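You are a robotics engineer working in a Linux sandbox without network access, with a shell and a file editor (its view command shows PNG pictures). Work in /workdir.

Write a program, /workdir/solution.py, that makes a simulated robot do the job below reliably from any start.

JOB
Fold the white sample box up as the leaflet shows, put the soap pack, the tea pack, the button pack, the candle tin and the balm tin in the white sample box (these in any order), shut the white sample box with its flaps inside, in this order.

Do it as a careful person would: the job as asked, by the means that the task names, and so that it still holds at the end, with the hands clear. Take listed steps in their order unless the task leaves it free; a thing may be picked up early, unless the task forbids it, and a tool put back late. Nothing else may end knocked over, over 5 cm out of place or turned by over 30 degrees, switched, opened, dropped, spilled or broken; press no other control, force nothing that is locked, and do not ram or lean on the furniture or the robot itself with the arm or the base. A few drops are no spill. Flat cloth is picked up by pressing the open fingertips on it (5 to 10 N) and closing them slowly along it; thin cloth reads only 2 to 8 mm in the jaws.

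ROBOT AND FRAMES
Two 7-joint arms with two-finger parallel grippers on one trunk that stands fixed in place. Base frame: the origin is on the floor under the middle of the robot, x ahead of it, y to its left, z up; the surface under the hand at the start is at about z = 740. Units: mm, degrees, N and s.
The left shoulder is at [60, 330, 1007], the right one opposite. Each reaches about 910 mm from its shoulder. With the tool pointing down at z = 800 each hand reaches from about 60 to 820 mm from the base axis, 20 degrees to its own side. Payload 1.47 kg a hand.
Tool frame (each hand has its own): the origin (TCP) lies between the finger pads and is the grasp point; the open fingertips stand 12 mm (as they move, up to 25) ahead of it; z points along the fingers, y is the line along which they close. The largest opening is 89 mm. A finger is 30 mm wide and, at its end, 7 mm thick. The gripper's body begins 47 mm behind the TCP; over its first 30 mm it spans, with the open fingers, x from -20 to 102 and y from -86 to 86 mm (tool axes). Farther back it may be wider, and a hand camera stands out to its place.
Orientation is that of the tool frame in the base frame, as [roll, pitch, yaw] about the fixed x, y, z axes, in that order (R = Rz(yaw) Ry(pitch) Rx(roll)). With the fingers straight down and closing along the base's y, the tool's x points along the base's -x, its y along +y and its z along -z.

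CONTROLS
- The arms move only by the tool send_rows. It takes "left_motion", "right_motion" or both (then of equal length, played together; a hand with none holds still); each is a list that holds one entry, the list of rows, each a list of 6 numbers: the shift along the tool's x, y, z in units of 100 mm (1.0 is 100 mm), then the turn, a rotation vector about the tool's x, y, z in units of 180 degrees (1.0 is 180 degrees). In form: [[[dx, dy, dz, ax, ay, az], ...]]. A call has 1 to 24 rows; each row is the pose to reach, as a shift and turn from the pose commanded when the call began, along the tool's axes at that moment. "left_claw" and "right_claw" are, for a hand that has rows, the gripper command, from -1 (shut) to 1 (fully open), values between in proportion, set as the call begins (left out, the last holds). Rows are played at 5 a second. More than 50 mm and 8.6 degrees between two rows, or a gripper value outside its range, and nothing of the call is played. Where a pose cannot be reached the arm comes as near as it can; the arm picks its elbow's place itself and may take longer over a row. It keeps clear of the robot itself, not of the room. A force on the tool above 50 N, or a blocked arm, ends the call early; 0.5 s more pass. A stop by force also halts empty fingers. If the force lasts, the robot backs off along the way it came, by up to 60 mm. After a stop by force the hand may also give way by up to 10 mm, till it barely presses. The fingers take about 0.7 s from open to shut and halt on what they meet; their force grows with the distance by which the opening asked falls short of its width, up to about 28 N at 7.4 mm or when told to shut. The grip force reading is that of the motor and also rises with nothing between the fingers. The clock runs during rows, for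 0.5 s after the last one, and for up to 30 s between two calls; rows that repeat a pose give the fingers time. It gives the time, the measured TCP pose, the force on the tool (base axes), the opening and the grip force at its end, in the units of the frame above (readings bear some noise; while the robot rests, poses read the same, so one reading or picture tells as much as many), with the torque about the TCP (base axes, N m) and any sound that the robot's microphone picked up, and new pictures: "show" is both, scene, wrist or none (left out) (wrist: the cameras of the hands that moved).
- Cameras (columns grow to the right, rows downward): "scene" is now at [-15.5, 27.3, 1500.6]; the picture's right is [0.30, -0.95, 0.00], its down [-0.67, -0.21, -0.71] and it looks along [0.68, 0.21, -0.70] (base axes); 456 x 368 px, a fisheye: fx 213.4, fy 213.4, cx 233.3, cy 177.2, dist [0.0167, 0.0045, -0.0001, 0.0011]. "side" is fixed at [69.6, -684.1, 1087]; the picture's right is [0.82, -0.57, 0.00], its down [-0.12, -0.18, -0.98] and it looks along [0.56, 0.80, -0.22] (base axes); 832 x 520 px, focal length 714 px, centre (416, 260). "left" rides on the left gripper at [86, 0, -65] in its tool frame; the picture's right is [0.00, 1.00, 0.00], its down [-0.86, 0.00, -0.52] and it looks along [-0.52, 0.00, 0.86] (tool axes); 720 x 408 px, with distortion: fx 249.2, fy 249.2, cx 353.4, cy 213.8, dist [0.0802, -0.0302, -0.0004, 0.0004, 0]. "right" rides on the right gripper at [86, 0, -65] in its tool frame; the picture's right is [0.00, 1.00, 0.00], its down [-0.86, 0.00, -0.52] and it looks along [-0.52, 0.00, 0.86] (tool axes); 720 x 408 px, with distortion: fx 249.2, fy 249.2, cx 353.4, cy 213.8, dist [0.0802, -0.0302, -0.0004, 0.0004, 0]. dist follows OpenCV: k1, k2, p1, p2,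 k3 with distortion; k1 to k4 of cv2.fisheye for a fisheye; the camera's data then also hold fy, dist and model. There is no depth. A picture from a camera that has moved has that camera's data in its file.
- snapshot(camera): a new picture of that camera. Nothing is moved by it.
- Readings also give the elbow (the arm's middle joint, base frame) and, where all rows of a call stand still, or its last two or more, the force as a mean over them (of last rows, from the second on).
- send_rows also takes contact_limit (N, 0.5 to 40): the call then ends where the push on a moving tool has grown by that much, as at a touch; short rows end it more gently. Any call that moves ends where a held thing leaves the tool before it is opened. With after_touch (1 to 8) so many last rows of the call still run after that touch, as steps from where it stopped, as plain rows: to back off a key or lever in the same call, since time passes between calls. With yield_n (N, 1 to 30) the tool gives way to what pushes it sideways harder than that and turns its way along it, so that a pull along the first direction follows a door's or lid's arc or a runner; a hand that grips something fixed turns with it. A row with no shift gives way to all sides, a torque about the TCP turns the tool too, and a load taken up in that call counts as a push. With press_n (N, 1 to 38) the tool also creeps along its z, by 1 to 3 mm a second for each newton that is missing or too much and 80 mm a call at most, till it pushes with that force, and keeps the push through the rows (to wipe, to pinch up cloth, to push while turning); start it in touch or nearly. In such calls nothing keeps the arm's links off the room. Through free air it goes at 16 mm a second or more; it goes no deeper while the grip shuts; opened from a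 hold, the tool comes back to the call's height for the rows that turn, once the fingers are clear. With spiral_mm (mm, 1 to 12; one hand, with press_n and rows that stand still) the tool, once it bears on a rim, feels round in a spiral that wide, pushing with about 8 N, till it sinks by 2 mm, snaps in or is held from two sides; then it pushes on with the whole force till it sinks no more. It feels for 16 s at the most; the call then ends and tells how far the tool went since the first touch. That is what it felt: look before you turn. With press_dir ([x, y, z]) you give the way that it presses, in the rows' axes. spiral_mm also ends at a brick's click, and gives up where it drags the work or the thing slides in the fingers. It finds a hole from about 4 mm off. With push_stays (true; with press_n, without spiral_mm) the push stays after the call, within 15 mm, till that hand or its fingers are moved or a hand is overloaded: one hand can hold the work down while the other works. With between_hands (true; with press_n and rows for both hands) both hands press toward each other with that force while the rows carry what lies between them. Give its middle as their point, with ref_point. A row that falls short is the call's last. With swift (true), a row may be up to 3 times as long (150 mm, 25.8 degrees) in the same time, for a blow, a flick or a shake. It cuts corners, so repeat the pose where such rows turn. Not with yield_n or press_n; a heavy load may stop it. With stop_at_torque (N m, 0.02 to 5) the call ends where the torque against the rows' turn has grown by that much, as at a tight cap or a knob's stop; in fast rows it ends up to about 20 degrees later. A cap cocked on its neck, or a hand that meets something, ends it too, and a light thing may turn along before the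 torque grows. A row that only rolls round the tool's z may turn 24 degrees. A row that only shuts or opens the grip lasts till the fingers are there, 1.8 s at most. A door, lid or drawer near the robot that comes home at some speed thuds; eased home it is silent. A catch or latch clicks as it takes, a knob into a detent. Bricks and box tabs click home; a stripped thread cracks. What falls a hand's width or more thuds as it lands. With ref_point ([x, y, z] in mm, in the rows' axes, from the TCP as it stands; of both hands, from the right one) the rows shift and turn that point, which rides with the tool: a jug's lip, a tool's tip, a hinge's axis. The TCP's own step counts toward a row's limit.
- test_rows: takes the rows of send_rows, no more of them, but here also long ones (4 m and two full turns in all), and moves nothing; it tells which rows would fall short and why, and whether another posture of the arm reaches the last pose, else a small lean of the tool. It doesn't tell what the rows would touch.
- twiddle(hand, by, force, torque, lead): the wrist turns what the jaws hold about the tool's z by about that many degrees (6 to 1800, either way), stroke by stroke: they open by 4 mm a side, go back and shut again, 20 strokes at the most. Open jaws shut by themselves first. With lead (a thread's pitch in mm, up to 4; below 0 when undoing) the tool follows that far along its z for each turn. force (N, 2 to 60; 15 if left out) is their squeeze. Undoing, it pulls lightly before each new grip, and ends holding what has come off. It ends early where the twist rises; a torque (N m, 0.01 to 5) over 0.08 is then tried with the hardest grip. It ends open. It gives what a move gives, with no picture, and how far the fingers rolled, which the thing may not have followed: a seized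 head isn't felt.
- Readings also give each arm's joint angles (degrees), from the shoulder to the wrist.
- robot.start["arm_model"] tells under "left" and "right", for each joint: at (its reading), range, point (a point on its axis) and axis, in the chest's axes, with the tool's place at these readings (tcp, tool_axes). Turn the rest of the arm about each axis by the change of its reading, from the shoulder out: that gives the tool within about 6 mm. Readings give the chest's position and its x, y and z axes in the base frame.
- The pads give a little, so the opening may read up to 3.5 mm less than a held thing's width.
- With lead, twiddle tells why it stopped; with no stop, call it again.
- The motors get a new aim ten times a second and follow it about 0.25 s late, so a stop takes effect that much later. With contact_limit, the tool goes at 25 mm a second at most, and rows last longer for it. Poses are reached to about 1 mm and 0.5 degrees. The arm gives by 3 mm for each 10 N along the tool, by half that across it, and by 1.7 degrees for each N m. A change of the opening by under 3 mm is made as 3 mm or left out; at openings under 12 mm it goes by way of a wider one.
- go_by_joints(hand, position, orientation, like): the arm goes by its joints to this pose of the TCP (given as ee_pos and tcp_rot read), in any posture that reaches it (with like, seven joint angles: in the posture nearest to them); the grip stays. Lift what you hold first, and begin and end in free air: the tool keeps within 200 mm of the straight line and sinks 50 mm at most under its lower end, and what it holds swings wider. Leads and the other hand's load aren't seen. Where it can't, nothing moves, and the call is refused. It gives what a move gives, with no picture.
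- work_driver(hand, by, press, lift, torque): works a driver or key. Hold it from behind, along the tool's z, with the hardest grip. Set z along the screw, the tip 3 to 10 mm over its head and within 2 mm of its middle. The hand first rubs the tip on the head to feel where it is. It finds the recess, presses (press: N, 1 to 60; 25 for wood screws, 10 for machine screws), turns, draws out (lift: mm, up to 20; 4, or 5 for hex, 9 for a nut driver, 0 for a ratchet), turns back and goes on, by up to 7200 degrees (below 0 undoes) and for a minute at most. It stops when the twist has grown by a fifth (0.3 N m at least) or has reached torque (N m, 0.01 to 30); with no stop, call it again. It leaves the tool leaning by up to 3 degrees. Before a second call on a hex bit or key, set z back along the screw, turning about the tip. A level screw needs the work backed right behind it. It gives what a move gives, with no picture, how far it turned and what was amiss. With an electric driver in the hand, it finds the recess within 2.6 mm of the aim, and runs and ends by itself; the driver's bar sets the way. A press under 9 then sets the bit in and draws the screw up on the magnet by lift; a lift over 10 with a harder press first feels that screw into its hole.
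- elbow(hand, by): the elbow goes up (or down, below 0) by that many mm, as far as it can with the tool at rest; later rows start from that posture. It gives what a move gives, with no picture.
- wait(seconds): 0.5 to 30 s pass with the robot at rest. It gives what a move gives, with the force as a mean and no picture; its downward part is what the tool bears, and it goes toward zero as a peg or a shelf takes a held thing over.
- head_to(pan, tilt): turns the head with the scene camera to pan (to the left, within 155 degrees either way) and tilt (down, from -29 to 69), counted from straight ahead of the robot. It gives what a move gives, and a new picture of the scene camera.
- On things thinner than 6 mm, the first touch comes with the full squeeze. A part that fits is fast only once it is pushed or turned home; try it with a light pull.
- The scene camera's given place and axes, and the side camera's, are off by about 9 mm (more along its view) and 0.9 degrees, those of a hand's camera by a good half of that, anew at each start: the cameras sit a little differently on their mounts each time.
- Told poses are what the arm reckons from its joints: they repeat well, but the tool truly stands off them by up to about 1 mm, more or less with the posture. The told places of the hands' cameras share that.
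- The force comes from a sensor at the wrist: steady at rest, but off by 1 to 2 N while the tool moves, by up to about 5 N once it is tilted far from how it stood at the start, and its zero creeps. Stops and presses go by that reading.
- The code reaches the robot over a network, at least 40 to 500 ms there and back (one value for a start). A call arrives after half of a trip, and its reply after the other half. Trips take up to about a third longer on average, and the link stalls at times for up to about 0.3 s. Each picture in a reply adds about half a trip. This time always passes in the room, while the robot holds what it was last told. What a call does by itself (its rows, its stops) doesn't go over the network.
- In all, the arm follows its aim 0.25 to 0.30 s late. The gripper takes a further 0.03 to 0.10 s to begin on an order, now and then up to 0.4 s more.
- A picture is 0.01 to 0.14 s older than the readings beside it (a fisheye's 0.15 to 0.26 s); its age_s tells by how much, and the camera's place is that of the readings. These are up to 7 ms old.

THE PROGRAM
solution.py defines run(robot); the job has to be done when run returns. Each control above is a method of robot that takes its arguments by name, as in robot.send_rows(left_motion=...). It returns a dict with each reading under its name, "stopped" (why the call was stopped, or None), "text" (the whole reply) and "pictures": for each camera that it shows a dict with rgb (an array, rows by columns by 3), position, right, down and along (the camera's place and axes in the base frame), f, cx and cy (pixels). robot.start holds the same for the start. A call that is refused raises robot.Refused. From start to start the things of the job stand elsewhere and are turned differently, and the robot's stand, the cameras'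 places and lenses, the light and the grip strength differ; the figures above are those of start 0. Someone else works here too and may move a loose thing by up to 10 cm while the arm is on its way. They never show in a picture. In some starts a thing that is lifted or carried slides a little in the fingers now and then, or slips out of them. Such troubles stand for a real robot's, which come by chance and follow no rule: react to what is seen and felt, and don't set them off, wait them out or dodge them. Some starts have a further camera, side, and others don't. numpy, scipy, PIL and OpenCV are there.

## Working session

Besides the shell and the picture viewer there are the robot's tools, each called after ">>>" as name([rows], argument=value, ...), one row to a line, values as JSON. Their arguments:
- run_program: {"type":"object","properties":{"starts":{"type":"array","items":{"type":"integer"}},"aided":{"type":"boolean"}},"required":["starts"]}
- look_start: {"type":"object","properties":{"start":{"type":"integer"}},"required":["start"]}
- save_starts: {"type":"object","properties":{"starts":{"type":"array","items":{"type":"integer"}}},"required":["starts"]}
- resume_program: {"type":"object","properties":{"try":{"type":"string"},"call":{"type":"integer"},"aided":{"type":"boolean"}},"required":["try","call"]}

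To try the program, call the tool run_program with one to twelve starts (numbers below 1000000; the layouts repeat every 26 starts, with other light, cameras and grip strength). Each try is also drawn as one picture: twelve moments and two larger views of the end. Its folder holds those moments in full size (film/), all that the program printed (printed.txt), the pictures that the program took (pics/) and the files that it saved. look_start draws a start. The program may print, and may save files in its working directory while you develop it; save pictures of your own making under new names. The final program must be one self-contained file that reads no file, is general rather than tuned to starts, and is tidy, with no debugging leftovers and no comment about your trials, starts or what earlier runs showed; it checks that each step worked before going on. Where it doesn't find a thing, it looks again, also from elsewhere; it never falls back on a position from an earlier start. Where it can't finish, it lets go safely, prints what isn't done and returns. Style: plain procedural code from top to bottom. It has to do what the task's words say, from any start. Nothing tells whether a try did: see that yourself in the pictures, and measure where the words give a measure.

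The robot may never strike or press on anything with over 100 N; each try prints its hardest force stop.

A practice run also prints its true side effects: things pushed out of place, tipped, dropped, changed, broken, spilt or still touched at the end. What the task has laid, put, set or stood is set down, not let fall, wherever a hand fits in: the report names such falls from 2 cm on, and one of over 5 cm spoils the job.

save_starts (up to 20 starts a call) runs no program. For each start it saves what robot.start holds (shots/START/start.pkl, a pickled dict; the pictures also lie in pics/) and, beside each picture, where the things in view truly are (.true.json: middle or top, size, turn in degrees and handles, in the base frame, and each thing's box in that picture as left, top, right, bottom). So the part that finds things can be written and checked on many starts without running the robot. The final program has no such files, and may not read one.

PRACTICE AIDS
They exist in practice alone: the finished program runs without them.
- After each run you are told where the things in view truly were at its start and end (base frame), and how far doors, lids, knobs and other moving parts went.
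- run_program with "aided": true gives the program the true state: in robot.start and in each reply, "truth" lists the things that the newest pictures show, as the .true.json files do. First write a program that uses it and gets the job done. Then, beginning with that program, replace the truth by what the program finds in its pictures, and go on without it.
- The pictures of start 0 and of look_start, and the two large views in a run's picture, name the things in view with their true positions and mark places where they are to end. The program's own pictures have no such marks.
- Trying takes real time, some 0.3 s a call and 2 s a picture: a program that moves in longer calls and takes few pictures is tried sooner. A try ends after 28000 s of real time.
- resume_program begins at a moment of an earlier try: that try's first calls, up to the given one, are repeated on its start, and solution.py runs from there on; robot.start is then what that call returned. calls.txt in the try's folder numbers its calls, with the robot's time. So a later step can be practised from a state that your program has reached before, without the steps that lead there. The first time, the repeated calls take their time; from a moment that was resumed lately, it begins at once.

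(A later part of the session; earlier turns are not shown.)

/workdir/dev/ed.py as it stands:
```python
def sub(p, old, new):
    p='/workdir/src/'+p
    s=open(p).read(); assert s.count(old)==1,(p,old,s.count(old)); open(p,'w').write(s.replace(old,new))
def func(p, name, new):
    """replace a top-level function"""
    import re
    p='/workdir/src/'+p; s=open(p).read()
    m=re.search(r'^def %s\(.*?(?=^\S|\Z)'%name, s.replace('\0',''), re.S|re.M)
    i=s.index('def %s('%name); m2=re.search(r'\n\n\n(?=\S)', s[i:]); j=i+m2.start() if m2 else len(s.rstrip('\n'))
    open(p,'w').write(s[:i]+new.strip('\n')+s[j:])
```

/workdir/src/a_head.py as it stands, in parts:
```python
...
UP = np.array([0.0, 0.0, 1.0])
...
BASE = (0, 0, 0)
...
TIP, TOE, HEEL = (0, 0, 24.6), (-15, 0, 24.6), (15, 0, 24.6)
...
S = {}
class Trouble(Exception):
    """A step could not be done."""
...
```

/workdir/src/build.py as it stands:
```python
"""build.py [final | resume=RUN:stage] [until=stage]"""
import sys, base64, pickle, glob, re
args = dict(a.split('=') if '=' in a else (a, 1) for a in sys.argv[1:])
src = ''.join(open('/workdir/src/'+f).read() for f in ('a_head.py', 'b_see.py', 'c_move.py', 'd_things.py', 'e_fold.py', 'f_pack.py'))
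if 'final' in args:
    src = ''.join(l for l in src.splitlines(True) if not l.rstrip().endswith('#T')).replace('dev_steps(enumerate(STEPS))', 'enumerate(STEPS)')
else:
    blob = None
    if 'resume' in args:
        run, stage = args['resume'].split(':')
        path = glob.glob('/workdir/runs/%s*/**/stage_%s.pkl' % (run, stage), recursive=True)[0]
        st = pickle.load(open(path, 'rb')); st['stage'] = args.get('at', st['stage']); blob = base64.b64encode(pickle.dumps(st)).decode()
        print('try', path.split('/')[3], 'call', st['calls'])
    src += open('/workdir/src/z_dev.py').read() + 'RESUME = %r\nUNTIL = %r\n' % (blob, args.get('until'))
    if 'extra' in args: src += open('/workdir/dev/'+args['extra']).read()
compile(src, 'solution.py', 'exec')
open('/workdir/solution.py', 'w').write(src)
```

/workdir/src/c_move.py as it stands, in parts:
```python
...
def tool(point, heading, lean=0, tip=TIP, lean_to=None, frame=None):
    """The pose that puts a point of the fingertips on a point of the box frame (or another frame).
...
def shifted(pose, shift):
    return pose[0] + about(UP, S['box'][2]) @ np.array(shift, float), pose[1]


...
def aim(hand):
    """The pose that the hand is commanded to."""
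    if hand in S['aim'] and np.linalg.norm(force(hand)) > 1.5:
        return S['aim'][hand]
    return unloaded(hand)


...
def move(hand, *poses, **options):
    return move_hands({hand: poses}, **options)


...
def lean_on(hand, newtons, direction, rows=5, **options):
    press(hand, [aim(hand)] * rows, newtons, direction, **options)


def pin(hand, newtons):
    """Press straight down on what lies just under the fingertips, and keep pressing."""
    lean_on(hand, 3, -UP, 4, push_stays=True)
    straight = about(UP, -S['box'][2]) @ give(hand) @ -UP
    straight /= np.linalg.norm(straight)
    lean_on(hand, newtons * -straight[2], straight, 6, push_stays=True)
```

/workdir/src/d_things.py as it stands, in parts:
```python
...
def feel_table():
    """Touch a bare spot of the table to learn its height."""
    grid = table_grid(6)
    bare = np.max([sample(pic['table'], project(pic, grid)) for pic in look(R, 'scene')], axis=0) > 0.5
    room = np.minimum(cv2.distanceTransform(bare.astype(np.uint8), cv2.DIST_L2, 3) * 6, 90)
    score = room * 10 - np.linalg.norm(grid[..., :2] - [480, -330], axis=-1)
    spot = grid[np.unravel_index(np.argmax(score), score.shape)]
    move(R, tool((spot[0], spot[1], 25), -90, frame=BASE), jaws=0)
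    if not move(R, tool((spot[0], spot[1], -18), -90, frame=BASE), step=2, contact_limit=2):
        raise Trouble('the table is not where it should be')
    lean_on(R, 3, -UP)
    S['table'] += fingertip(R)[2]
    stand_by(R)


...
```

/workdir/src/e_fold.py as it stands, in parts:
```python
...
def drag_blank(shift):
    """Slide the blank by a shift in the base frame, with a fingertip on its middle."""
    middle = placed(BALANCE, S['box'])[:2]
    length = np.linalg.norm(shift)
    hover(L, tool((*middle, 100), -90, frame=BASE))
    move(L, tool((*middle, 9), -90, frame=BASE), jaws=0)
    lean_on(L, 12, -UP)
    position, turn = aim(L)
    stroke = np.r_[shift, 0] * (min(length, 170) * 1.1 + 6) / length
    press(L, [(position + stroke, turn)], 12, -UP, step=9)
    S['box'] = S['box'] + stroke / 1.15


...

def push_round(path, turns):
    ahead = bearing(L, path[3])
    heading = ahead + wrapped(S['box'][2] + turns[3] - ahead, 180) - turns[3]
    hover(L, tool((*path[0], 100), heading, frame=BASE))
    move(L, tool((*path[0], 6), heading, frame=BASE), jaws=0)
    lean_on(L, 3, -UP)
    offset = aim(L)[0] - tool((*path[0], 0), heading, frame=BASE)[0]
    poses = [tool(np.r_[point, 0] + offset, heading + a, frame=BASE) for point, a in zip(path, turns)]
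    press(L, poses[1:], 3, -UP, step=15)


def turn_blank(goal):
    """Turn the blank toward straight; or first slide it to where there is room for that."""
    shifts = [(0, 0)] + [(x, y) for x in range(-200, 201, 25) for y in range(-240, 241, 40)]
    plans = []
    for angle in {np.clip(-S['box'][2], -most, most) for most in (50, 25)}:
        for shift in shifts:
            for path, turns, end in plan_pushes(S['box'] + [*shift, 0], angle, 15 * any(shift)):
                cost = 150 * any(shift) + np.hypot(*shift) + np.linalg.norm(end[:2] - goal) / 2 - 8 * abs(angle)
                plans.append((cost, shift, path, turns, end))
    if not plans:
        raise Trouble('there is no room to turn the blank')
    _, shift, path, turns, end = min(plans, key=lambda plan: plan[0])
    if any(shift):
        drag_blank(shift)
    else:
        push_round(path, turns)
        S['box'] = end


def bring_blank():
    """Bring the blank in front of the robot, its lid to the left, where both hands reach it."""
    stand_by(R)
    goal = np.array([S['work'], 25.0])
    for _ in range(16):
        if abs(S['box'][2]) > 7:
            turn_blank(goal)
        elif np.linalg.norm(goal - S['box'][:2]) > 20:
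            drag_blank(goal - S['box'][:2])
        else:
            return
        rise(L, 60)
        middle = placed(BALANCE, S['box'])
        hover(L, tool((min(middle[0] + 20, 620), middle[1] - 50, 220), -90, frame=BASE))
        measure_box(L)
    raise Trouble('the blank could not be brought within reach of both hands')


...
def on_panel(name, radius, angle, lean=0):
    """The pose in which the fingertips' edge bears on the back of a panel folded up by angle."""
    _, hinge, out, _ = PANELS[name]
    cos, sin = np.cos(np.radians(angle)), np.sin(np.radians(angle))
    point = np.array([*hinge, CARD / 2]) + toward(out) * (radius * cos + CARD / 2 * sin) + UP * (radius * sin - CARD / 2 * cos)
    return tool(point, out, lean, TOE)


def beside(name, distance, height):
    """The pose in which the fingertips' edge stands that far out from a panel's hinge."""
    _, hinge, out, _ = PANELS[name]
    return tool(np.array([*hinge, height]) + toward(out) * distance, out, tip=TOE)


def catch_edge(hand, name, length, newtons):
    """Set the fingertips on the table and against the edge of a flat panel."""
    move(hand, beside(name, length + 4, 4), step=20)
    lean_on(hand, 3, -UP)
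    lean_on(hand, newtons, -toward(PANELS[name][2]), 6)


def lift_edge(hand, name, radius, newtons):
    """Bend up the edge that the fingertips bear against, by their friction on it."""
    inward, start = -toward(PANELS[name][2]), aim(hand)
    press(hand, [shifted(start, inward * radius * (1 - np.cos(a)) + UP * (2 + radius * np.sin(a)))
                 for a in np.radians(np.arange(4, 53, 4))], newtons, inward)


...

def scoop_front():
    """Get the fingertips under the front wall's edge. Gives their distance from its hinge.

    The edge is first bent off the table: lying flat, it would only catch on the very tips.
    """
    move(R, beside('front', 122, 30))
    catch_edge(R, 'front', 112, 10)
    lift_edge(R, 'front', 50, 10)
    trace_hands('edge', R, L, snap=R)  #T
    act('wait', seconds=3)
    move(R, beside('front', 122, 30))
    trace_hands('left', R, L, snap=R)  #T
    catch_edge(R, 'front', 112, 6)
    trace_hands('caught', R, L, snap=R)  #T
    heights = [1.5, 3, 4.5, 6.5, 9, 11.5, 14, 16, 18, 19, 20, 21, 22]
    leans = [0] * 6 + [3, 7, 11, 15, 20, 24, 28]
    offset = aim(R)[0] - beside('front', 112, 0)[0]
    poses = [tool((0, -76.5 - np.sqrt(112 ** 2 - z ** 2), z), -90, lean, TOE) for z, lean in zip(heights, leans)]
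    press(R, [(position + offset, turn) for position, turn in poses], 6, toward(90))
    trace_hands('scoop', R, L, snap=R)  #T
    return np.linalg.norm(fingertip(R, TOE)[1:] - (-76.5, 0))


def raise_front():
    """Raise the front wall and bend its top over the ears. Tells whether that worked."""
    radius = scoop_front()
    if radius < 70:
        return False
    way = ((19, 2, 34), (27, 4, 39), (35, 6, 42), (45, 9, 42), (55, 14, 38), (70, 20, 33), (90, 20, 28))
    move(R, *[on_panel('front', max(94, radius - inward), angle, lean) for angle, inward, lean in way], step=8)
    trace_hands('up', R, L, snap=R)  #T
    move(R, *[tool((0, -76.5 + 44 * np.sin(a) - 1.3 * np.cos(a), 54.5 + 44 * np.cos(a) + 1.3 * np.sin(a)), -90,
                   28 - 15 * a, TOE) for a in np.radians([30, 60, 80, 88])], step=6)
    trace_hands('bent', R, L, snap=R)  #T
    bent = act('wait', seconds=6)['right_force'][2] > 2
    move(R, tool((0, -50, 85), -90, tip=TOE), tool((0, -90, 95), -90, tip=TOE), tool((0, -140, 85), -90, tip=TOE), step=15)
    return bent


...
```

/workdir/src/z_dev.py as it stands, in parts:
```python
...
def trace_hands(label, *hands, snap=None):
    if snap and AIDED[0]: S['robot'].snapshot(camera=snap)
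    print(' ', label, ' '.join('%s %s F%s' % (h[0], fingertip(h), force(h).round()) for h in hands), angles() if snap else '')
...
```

```bash
cd /workdir; cat > dev/e5.py <<'E'
import sys; sys.path.insert(0,'/workdir/dev')
from ed import *
sub('c_move.py','''def pin(hand''','''def touch_down(hand, depth):
    """Lower the fingertips slowly, by depth at most, till they bear lightly on something. Tells whether they do."""
    if not move(hand, shifted(aim(hand), -UP * depth), step=1.5, contact_limit=2):
        return False
    lean_on(hand, 3, -UP, 3)
    return True


def pin(hand''')
sub('d_things.py','''    if not move(R, tool((spot[0], spot[1], -18), -90, frame=BASE), step=2, contact_limit=2):
        raise Trouble('the table is not where it should be')
    lean_on(R, 3, -UP)
''','''    if not touch_down(R, 50):
        raise Trouble('the table is not where it should be')
''')
sub('e_fold.py','''    lean_on(L, 12, -UP)
''','''    touch_down(L, 12)
    lean_on(L, 12, -UP)
''')
sub('e_fold.py','''    lean_on(L, 3, -UP)
''','''    touch_down(L, 12)
''')
sub('e_fold.py','''    lean_on(hand, 3, -UP)
''','''    touch_down(hand, 10)
''')
sub('e_fold.py','''    """Turn the blank toward straight; or first slide it to where there is room for that."""''','''    """Turn the blank toward straight, or first slide it to where there is room for that. Tells whether it turned."""''')
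sub('e_fold.py','''        push_round(path, turns)
        S['box'] = end
''','''        push_round(path, turns)
        S['box'] = end
    return not any(shift)
''')
sub('e_fold.py','''    for _ in range(16):
        if abs(S['box'][2]) > 7:
            turn_blank(goal)
''','''    turned = True
    for _ in range(16):
        if abs(S['box'][2]) > (7 if turned else 3):
            turned = turn_blank(goal)
''')
func('e_fold.py','scoop_front','''
def scoop_front():
    """Get the fingertips under the front wall: lift its edge, then push in so that it climbs up them."""
    move(R, beside('front', 122, 30))
    catch_edge(R, 'front', 112, 12)
    trace_hands('caught', R, L, snap=R)  #T
    lift_edge(R, 'front', 53, 14)
    trace_hands('edge', R, L, snap=R)  #T
    for y, height, lean in ((-164, 45, 0), (-158, 45, 0), (-150, 43, 0), (-146, 43, 10), (-146, 46, 20), (-144, 50, 30)):
        move(R, tool((0, y, height), -90, lean, TOE), step=4)
        trace_hands('plough', R, L, snap=R)  #T
''')
sub('e_fold.py','''    radius = scoop_front()
    if radius < 70:
        return False
    way = ((19, 2, 34), (27, 4, 39), (35, 6, 42), (45, 9, 42), (55, 14, 38), (70, 20, 33), (90, 20, 28))
    move(R, *[on_panel('front', max(94, radius - inward), angle, lean) for angle, inward, lean in way], step=8)
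''','''    scoop_front()
    move(R, *[on_panel('front', radius, angle, 30) for angle, radius in ((45, 87), (55, 91), (70, 94), (90, 94))], step=8)
''')
E
python3 dev/e5.py; cd src; python3 build.py resume=062_start15:fold_front until=fold_front
```

```text
try 062_start15 call 266
```

>>> resume_program(try="062_start15", call=266, aided=true)

```text
start 15: the program ran to its end; ended at 564 s after 64 calls; force stops 0; side effects: none; picture: runs/063_start15/film.png
truly, at the start (base frame, mm): white sample box middle [492.0, 57.0, 741.0], turned 69.0 degrees; soap pack middle [739.0, -103.0, 749.0], turned -47.0 degrees; white sample box inside top [491.0, 58.0, 743.0], turned 69.0 degrees; tea pack middle [492.0, -211.0, 749.0], turned -173.0 degrees; button pack middle [691.0, -318.0, 748.0], turned -99.0 degrees; candle tin middle [449.0, -125.0, 749.0], turned 82.0 degrees; balm tin middle [621.0, -138.0, 749.0], turned -5.0 degrees; white sample box right back ear middle [437.0, 199.0, 741.0], turned to 0.0 degrees (shut 90.0, open 0.0); white sample box back wall middle [396.0, 94.0, 741.0], turned to -0.0 degrees (shut 90.0, open 0.0); white sample box right side middle [533.0, 163.0, 741.0], turned to -0.0 degrees (shut 90.0, open 0.0); white sample box right lid wing middle [338.0, 226.0, 741.0], turned to 0.0 degrees (shut 90.0, open 0.0); white sample box lid middle [304.0, 129.0, 741.0], turned to 0.0 degrees (shut 90.0, open 0.0); white sample box left back ear middle [356.0, -12.0, 741.0], turned to 0.0 degrees (shut 90.0, open 0.0); white sample box right front ear middle [629.0, 126.0, 741.0], turned to -0.0 degrees (shut 90.0, open 0.0); white sample box left side middle [452.0, -48.0, 741.0], turned to -0.0 degrees (shut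 90.0, open 0.0); white sample box front wall middle [589.0, 21.0, 741.0], turned to -0.0 degrees (shut 90.0, open 0.0)
truly, at the end (base frame, mm): white sample box middle [443.0, 26.0, 742.0], turned -4.0 degrees; soap pack middle [494.0, -402.0, 749.0], turned -74.0 degrees; white sample box inside top [443.0, 27.0, 743.0], turned -4.0 degrees; tea pack middle [491.0, -299.0, 749.0], turned 176.0 degrees; button pack middle [691.0, -318.0, 748.0], turned -99.0 degrees; candle tin middle [592.0, -399.0, 749.0], turned 46.0 degrees; balm tin middle [591.0, -301.0, 749.0], turned -21.0 degrees; white sample box wall top middle [438.0, -48.0, 795.0], turned to 88.6 degrees (shut 90.0, open 0.0); white sample box right front ear middle [496.0, -51.0, 768.0], turned to 89.6 degrees (shut 90.0, open 0.0); white sample box lid middle [456.0, 227.0, 741.0], turned to 0.2 degrees (shut 90.0, open 0.0); white sample box front wall middle [438.0, -51.0, 768.0], turned to 89.5 degrees (shut 90.0, open 0.0); white sample box inner wall middle [438.0, -44.0, 769.0], turned to 90.6 degrees (shut 90.0, open 0.0); white sample box lid flap middle [462.0, 320.0, 742.0], turned to 0.0 degrees (shut 90.0, open 0.0); white sample box right lid wing middle [559.0, 223.0, 742.0], turned to 0.1 degrees (shut 90.0, open 0.0); white sample box back wall middle [450.0, 129.0, 742.0], turned to -0.3 degrees (shut 90.0, open 0.0); white sample box left lid wing middle [355.0, 237.0, 742.0], turned to 0.1 degrees (shut 90.0, open 0.0)
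truly, parts that move: white sample box right back ear turns from 90 (shut) to 0 (open) degrees: 0 at the start, -23.7 to 152.3 on the way, 88.3 at the end; white sample box back wall turns from 90 (shut) to 0 (open) degrees: -0 at the start, -0.3 to 0.2 on the way, -0.3 at the end; white sample box right side turns from 90 (shut) to 0 (open) degrees: -0 at the start, -0 to 144.8 on the way, 89.2 at the end; white sample box right lid wing turns from 90 (shut) to 0 (open) degrees: 0 at the start, 0 to 0.1 on the way, 0.1 at the end; white sample box lid turns from 90 (shut) to 0 (open) degrees: 0 at the start, -0.1 to 0.2 on the way, 0.2 at the end; white sample box left back ear turns from 90 (shut) to 0 (open) degrees: 0 at the start, -27.9 to 151.9 on the way, 88.5 at the end; white sample box right front ear turns from 90 (shut) to 0 (open) degrees: -0 at the start, -23.8 to 150.9 on the way, 89.6 at the end; white sample box left side turns from 90 (shut) to 0 (open) degrees: -0 at the start, -0 to 146.8 on the way, 89.2 at the end
The box is folded, packed and shut. @330
```

```bash
cd /workdir/runs; cut -c1-170 063_start15/log.txt | head -40
```

```text
== fold_front @266 t=486 cpu 1
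  caught r [   0.3 -201.     0.1] F[ -1. -12.   9.] l [-0.1 30.5  7.4] F[-3. -2. 28.] LS=88 RS=86 LF=88 LB=89 RB=89
  edge r [  -0.3 -181.6   41.6] F[-1. -8.  3.] l [ 0.4 33.1  7.2] F[-3.  1. 30.] WT=32 IW=16
  plough r [  -0.3 -181.8   45.1] F[ 1. -5.  1.] l [ 0.5 33.1  7.2] F[-3.  1. 29.] FW=4 WT=29 IW=14
  plough r [  -0.  -176.6   45.5] F[ 0. -8.  3.] l [ 0.5 33.1  7.2] F[-3.  1. 29.] FW=-0 WT=38 IW=16
  plough r [  -0.  -167.7   43.7] F[ 0. -5.  2.] l [ 0.5 33.1  7.2] F[-3.  0. 29.] RF=88 FW=2 WT=48
  plough r [  -0.2 -161.3   41.2] F[ 0. -3.  0.] l [ 0.5 33.1  7.2] F[-3.  1. 29.] FW=8 WT=46 IW=14
  plough r [   0.2 -160.1   41.3] F[-0. -2. -0.] l [ 0.5 33.2  7.2] F[-3.  1. 30.] FW=12 WT=41 IW=11
  plough r [   0.1 -157.5   43. ] F[ 1. -2. -0.] l [ 0.5 33.2  7.2] F[-3.  1. 30.] FW=14 WT=39
  up r [ -0.2 -91.6  89. ] F[ 1. -2.  0.] l [ 0.6 33.2  7.2] F[-3.  1. 29.] FW=63
  bent r [ -0.  -47.1  59.9] F[-0. -1.  6.] l [ 0.6 33.2  7.2] F[-3.  0. 29.] LF=89 RF=89 FW=85 WT=76 IW=14
  roll 53 r [  0.1 -55.5  49.4] F[-1. -1.  2.] RF=92 FW=88 WT=74 IW=10
  roll 50 r [  0.5 -54.4  41.6] F[-1. -1.  2.] RS=89 LF=92 RF=94 WT=86 IW=12
  roll 47 r [  0.8 -56.1  34.4] F[-1. -0.  3.] RS=90 LF=90 RF=90 WT=97 IW=16
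  roll 40 r [  0.8 -58.9  28.3] F[0. 0. 4.] IW=33
  roll 31 r [  0.8 -62.4  22.8] F[1. 1. 4.] IW=51
  roll 22 r [  0.9 -64.6  21.2] F[ 1.  7. -1.] IW=63
  drawn 18.8 r [  0.3 -72.5  11.1] F[-0. -2.  3.] LS=89 RS=88 WT=78 IW=90
  drawn 9.2 r [  0.1 -73.8  14.3] F[ 0. -1. -1.] FW=90 WT=71 IW=109
  pinched 9.2 r [  0.8 -72.4  11.3] F[ 1. -2.  3.] 
  >> heard: click, click @323
  top r [  0.7 -73.   56.9] F[ 1. -1.  0.] 
  pressed 2 r [  0.5 -72.3  55.3] F[ 2. -2. 29.] WT=88 IW=91
box [443.2  24.7  -3.7] 0.96 err [ 0.2 -1.3  0.3]  @330
== end @330 t=563 cpu 2
The box is folded, packed and shut.
```

```bash
cd /workdir/src; wc -l *.py; python3 build.py; wc -l ../solution.py
```

```text
  115 a_head.py
  270 b_see.py
   17 build.py
  244 c_move.py
  240 d_things.py
  433 e_fold.py
  203 f_pack.py
   73 z_dev.py
 1595 total
1580 ../solution.py
```

```bash
cd /workdir/src; cat a_head.py c_move.py
```

```text
"""Fold the sample box, pack the five things into it and shut it.

Units are mm, degrees and N. The box frame has its origin on the table under the middle of the box's
floor, +y toward the lid and +z up.
"""
import cv2
import numpy as np
from scipy.optimize import least_squares
from scipy.spatial.transform import Rotation

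L, R = 'left', 'right'
UP = np.array([0.0, 0.0, 1.0])
CARD = 2.6
BASE = (0, 0, 0)

# Points of the shut fingertips in the tool frame: the middle, the edge away from the camera, the edge under it.
TIP, TOE, HEEL = (0, 0, 24.6), (-15, 0, 24.6), (15, 0, 24.6)

# The things to pack: length, width, height; colour as log(red/green), log(blue/green) less the table's;
# place in the box and the way that the thing's length lies there.
THINGS = {
    'soap pack': dict(size=(62, 40, 18), tint=(0.58, 0.19), place=(-37, -23), lies=90),
    'tea pack': dict(size=(56, 44, 18), tint=(-0.27, -0.24), place=(35, -23), lies=90),
    'button pack': dict(size=(50, 36, 17), tint=(-0.20, 0.56), place=(-1, -22), lies=0),
    'candle tin': dict(size=(45, 45, 18), tint=(0.45, -0.80), place=(-33, 37), lies=90),
    'balm tin': dict(size=(45, 45, 18), tint=(1.10, 0.05), place=(33, 37), lies=90),
}
CARD_TINT = (0.24, 0.10)


def both_sides(points):
    return points + [(-x, y) for x, y in reversed(points)]


# The panels as they lie flat: parent, a point of the hinge, the way the panel leads from it, outline.
PANELS = {
    'floor': (None, (0, 0), 0, both_sides([(86.5, -76.5), (86.5, 76.5)])),
    'front': ('floor', (0, -76.5), -90, both_sides([(87, -129.7), (87, -76.5)])),
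    'rim': ('front', (0, -129.7), -90, both_sides([(84, -136.4), (84, -129.7)])),
    'inner': ('rim', (0, -136.4), -90, both_sides([(81, -186), (84, -136.4)])),
    'back': ('floor', (0, 76.5), 90, both_sides([(87, 76.5), (87, 129.6)])),
    'lid': ('back', (0, 129.6), 90, both_sides([(83, 129.6), (83, 272.7)])),
    'flap': ('lid', (0, 272.7), 90, both_sides([(78, 272.7), (66, 319)])),
}
for sx in (-1, 1):
    PANELS['side', sx] = ('floor', (86.5 * sx, 0), 90 - 90 * sx,
                          [(x * sx, y) for x, y in ((86.5, -73.2), (139.8, -73.2), (139.8, 73.2), (86.5, 73.2))])
    PANELS['wing', sx] = ('lid', (82 * sx, 215), 90 - 90 * sx,
                          [(x * sx, y) for x, y in ((82, 134.5), (100, 143.5), (114, 160), (127.8, 186),
                                                    (127.8, 249.5), (82, 267.5))])
    for sy in (-1, 1):
        PANELS['ear', sx, sy] = (('side', sx), (113 * sx, 73.2 * sy), 90 * sy,
                                 [(x * sx, y * sy + 0.5) for x, y in ((89, 73.2), (138, 73.2), (138, 113),
                                                                      (128, 133), (89, 133))])
    PANELS['tab', sx] = ('inner', (0, -186), -90,
                         [(x * sx, y) for x, y in ((30, -186), (66, -186), (64, -189), (32, -189))])

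# The flat blank's corners, and the middle of its weight.
FLAT = np.array([(x, y, 0) for panel in PANELS.values() for x, y in panel[3]])
BALANCE = np.array([0.0, 60.0, 0.0])

S = {}


class Trouble(Exception):
    """A step could not be done."""


class OutOfReach(Trouble):
    """An arm could not follow its path."""


# ---------------------------------------------------------------- geometry

def about(axis, degrees):
    axis = np.array(axis, float)
    return Rotation.from_rotvec(axis / np.linalg.norm(axis) * np.radians(degrees)).as_matrix()


def toward(heading):
    return np.array([np.cos(np.radians(heading)), np.sin(np.radians(heading)), 0.0])


def wrapped(degrees, period=360):
    return (degrees + period / 2) % period - period / 2


def placed(points, where):
    """Points given in the frame of a thing that stands at where = (x, y, yaw), in the base frame."""
    return np.asarray(points, float) @ about(UP, where[2]).T + [where[0], where[1], S['table']]


def in_box_frame(points):
    return (np.asarray(points, float) - placed([0, 0, 0], S['box'])) @ about(UP, S['box'][2])


def in_tray(points):
    return np.all(np.abs(in_box_frame(points)[..., :2]) < [86, 76], axis=-1) & bool(S['firm'])


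def panel_frames(folds):
    """For each panel the turn and shift that take it from lying flat to its place in the box frame."""
    frames = {}
    for name, (parent, hinge, out, _) in PANELS.items():
        turn, shift = frames.get(parent, (np.eye(3), np.zeros(3)))
        fold = about(np.cross(toward(out), UP), folds.get(name, 0))
        hinge = np.array([*hinge, CARD / 2])
        frames[name] = turn @ fold, shift + turn @ (hinge - fold @ hinge)
    return frames


def panel_corners(name, frames, height=CARD / 2):
    turn, shift = frames[name]
    return np.array([(x, y, height) for x, y in PANELS[name][3]]) @ turn.T + shift


# ---------------------------------------------------------------- the arms

def act(control, **arguments):
    S['last'] = getattr(S['robot'], control)(**arguments)
    S['clicks'] += sum(line.count('click') for line in S['last']['text'].splitlines() if line.startswith('heard'))
    return S['last']


def look(*cameras):
    return [sorted_colours(S['robot'].snapshot(camera=camera)['pictures'][camera], camera) for camera in cameras]


def tool(point, heading, lean=0, tip=TIP, lean_to=None, frame=None):
    """The pose that puts a point of the fingertips on a point of the box frame (or another frame).

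    The hand's camera stands toward heading, and the hand leans that way, or toward lean_to.
    """
    frame = S['box'] if frame is None else frame
    tilt = about(toward(90 + (heading if lean_to is None else lean_to)), lean)
    turn = about(UP, frame[2]) @ tilt @ about(UP, heading) @ np.diag([1.0, -1.0, -1.0])
    return placed(point, frame) - turn @ tip, turn


def open_tip(opening):
    """The point between the fingertips, which draw back as the jaws open."""
    return 0, 0, np.interp(opening, [0, 21.6, 44.8, 67, 88.8], [24.6, 25.3, 23.7, 19.5, 12.6])


def shifted(pose, shift):
    return pose[0] + about(UP, S['box'][2]) @ np.array(shift, float), pose[1]


def reading(hand):
    last = S['last']
    return np.array(last[hand + '_ee_pos']), Rotation.from_euler('xyz', last[hand + '_tcp_rot'], True).as_matrix()


def fingertip(hand, tip=TIP):
    """Where a point of the fingertips is, in the box frame."""
    position, turn = reading(hand)
    return in_box_frame(position + turn @ tip)


def force(hand):
    return about(UP, -S['box'][2]) @ np.array(S['last'][hand + '_force'])


def opening(hand):
    return S['last'][hand + '_gripper_width']


def arm_chain(hand, joints):
    """The tool's pose, and the joints' points and axes, at these joint angles."""
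    model = S['robot'].start['arm_model'][hand]
    turn, shift = np.array(S['last']['chest axes'], float).T, np.array(S['last']['chest position'], float)
    points, axes = [], []
    for point, axis, change in zip(np.array(model['point']), model['axis'], np.subtract(joints, model['at'])):
        points.append(turn @ point + shift)
        axes.append(turn @ axis)
        joint = about(axis, change)
        turn, shift = turn @ joint, shift + turn @ (point - joint @ point)
    return (turn @ model['tcp'] + shift, turn @ np.transpose(model['tool_axes'])), np.array(points), np.array(axes)


def shoulder(hand):
    return arm_chain(hand, S['last'][hand + '_joint angles'])[1][0]


def bearing(hand, point):
    """The direction from the hand's shoulder to a point."""
    away = point[:2] - shoulder(hand)[:2]
    return np.degrees(np.arctan2(away[1], away[0]))


def apart(a, b):
    return np.linalg.norm(a[0] - b[0]), np.degrees(Rotation.from_matrix(a[1].T @ b[1]).magnitude())


def posture(hand, pose):
    """Joint angles for a pose, with the elbow high and the joints off their limits; None if out of reach."""
    low, high = np.array(S['robot'].start['arm_model'][hand]['range']).T
    middle, half = (low + high) / 2, (high - low) / 2
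    best = (-np.inf, None)
    for roll in (-120, 0, 120):
        joints = np.array([20 if hand == L else -20, 10, 0, 90, 0, 75, roll], float)
        for step in range(60):
            now, points, axes = arm_chain(hand, joints)
            miss = np.r_[(pose[0] - now[0]) / 300, Rotation.from_matrix(pose[1] @ now[1].T).as_rotvec()]
            jacobian = np.vstack([np.cross(axes, now[0] - points).T / 300, axes.T])
            inverse = jacobian.T @ np.linalg.inv(jacobian @ jacobian.T + 1e-4 * np.eye(6))
            wish = -3 * ((joints - middle) / half) ** 7
            wish[:3] += np.cross(axes[:3], points[3] - points[:3])[:, 2] / 300
            change = inverse @ miss + (np.eye(7) - inverse @ jacobian) @ wish * (0.15 if step < 50 else 0)
            change *= min(1, 0.35 / (np.abs(change).max() + 1e-9))
            joints = np.clip(joints + np.degrees(change), low + 1, high - 1)
        score = min(np.min(half - np.abs(joints - middle)), 35) + points[3, 2] / 20
        if max(apart(now, pose)) < 1 and score > best[0]:
            best = (score, joints)
    return best[1]


def give(hand):
    """How far the tool yields, in mm for each newton on it: mostly at the shoulder, elbow and wrist."""
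    pose, points, axes = arm_chain(hand, S['last'][hand + '_joint angles'])
    jacobian = np.cross(axes, pose[0] - points).T
    return jacobian @ np.diag([1.7, 1.03, 0, 1.08, 0.27, 1.28, 0]) @ jacobian.T * 1e-6 + np.eye(3) / 4


def unloaded(hand):
    """Where the hand would stand without the force on it."""
    position, turn = reading(hand)
    load = np.array(S['last'][hand + '_force'])
    return (position - give(hand) @ load if np.linalg.norm(load) > 1.5 else position), turn


def aim(hand):
    """The pose that the hand is commanded to."""
    if hand in S['aim'] and np.linalg.norm(force(hand)) > 1.5:
        return S['aim'][hand]
    return unloaded(hand)


def between(a, b, share):
    turn = Rotation.from_matrix(a[1].T @ b[1]).as_rotvec()
    return a[0] + (b[0] - a[0]) * share, a[1] @ Rotation.from_rotvec(turn * share).as_matrix()


def as_row(start, pose):
    shift, turn = start[1].T @ (pose[0] - start[0]), Rotation.from_matrix(start[1].T @ pose[1]).as_rotvec()
    return np.r_[shift / 100, turn / np.pi].tolist()


def move_hands(paths, step=40, jaws=None, **options):
    """Take the hands through their lists of poses together. Gives why they were stopped, or None."""
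    rows = {hand: [aim(hand)] for hand in paths}
    for poses in zip(*paths.values()):
        gaps = [apart(rows[hand][-1], pose) for hand, pose in zip(paths, poses)]
        count = max(1, *(int(np.ceil(max(length / step, angle / 7.5))) for length, angle in gaps))
        for hand, pose in zip(paths, poses):
            rows[hand] += [between(rows[hand][-1], pose, (i + 1) / count) for i in range(count)]
    if 'press_n' not in options and 'contact_limit' not in options:
        rows = {hand: poses + poses[-1:] for hand, poses in rows.items()}
    trace_gap(rows)  #T
    total = len(next(iter(rows.values()))) - 1
    chunk = int(np.ceil(total / np.ceil(total / 22)))
    for first in range(0, total, chunk):
        for hand in paths:
            options[hand + '_motion'] = [[as_row(rows[hand][first], pose) for pose in rows[hand][first + 1:][:chunk]]]
            S['aim'].pop(hand, None)
            if jaws is not None:
                options[hand + '_claw'] = float(np.clip(jaws / 44.4 - 1, -1, 1))
        stopped = act('send_rows', **options)['stopped']
        if stopped:
            trace_stop(stopped)  #T
            if 'passed its limit' in stopped or 'blocked' in stopped:
                raise Trouble('a hand ran into something')
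            return stopped
    for hand in paths:
        goal = rows[hand][-1]
        S['aim'][hand] = (unloaded(hand)[0], goal[1]) if 'press_n' in options else goal
        length, angle = apart(unloaded(hand), S['aim'][hand])
        trace_miss(hand, length, angle, options)  #T
        if 'out of reach' in S['last']['text'] and (length > 12 or angle > 6):
            raise OutOfReach(f'the {hand} hand cannot get where it has to')
    return None


def move(hand, *poses, **options):
    return move_hands({hand: poses}, **options)


def make_good(hand, pose):
    """Make up for what the arm has yielded on its way to a pose. Tells whether it got there."""
    position, turn = aim(hand)
    move(hand, (position + np.clip(pose[0] - reading(hand)[0], -10, 10), turn), step=4)
    trace('  good', apart(reading(hand), pose)[0])  #T
    return apart(reading(hand), pose)[0] < 3


def set_jaws(hand, width):
    for _ in range(2):
        if not move(hand, *[aim(hand)] * 2, jaws=width):
            return


def rise(hand, height, **options):
    move(hand, shifted(aim(hand), UP * max(0, height - fingertip(hand)[2])), **options)


def travel(hand, pose):
    """Go through free air to a pose, and take a good posture on the way."""
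    joints = posture(hand, pose)
    if joints is None:
        raise Trouble(f'the {hand} hand cannot reach that far')
    rise(hand, 140)
    angles = Rotation.from_matrix(pose[1]).as_euler('xyz', degrees=True)
    try:
        act('go_by_joints', hand=hand, position=pose[0].tolist(), orientation=angles.tolist(), like=joints.tolist())
        S['aim'][hand] = pose
    except S['robot'].Refused:
        print('refused', hand)  #T
        move(hand, pose)


def hover(hand, pose):
    """Go to a pose in free air: straight where the wrist has room to turn, else by the joints."""
    now = reading(hand)
    rolls = [wrapped(np.degrees(np.arctan2(turn[1, 0], turn[0, 0])) - bearing(hand, position))
             for position, turn in (now, pose)]
    if max(np.abs(rolls)) < 140 and abs(rolls[1] - rolls[0]) < 120:
        try:
            move(hand, pose)
            return
        except OutOfReach:
            S['aim'].pop(hand)
    travel(hand, pose)


def press(hand, poses, newtons, direction, **options):
    """Go through poses while pressing along a direction of the box frame."""
    along = aim(hand)[1].T @ about(UP, S['box'][2]) @ np.array(direction, float)
    return move(hand, *poses, press_n=float(newtons), press_dir=along.tolist(), **options)


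def lean_on(hand, newtons, direction, rows=5, **options):
    press(hand, [aim(hand)] * rows, newtons, direction, **options)


def touch_down(hand, depth):
    """Lower the fingertips slowly, by depth at most, till they bear lightly on something. Tells whether they do."""
    if not move(hand, shifted(aim(hand), -UP * depth), step=1.5, contact_limit=2):
        return False
    lean_on(hand, 3, -UP, 3)
    return True


def pin(hand, newtons):
    """Press straight down on what lies just under the fingertips, and keep pressing."""
    lean_on(hand, 3, -UP, 4, push_stays=True)
    straight = about(UP, -S['box'][2]) @ give(hand) @ -UP
    straight /= np.linalg.norm(straight)
    lean_on(hand, newtons * -straight[2], straight, 6, push_stays=True)
```

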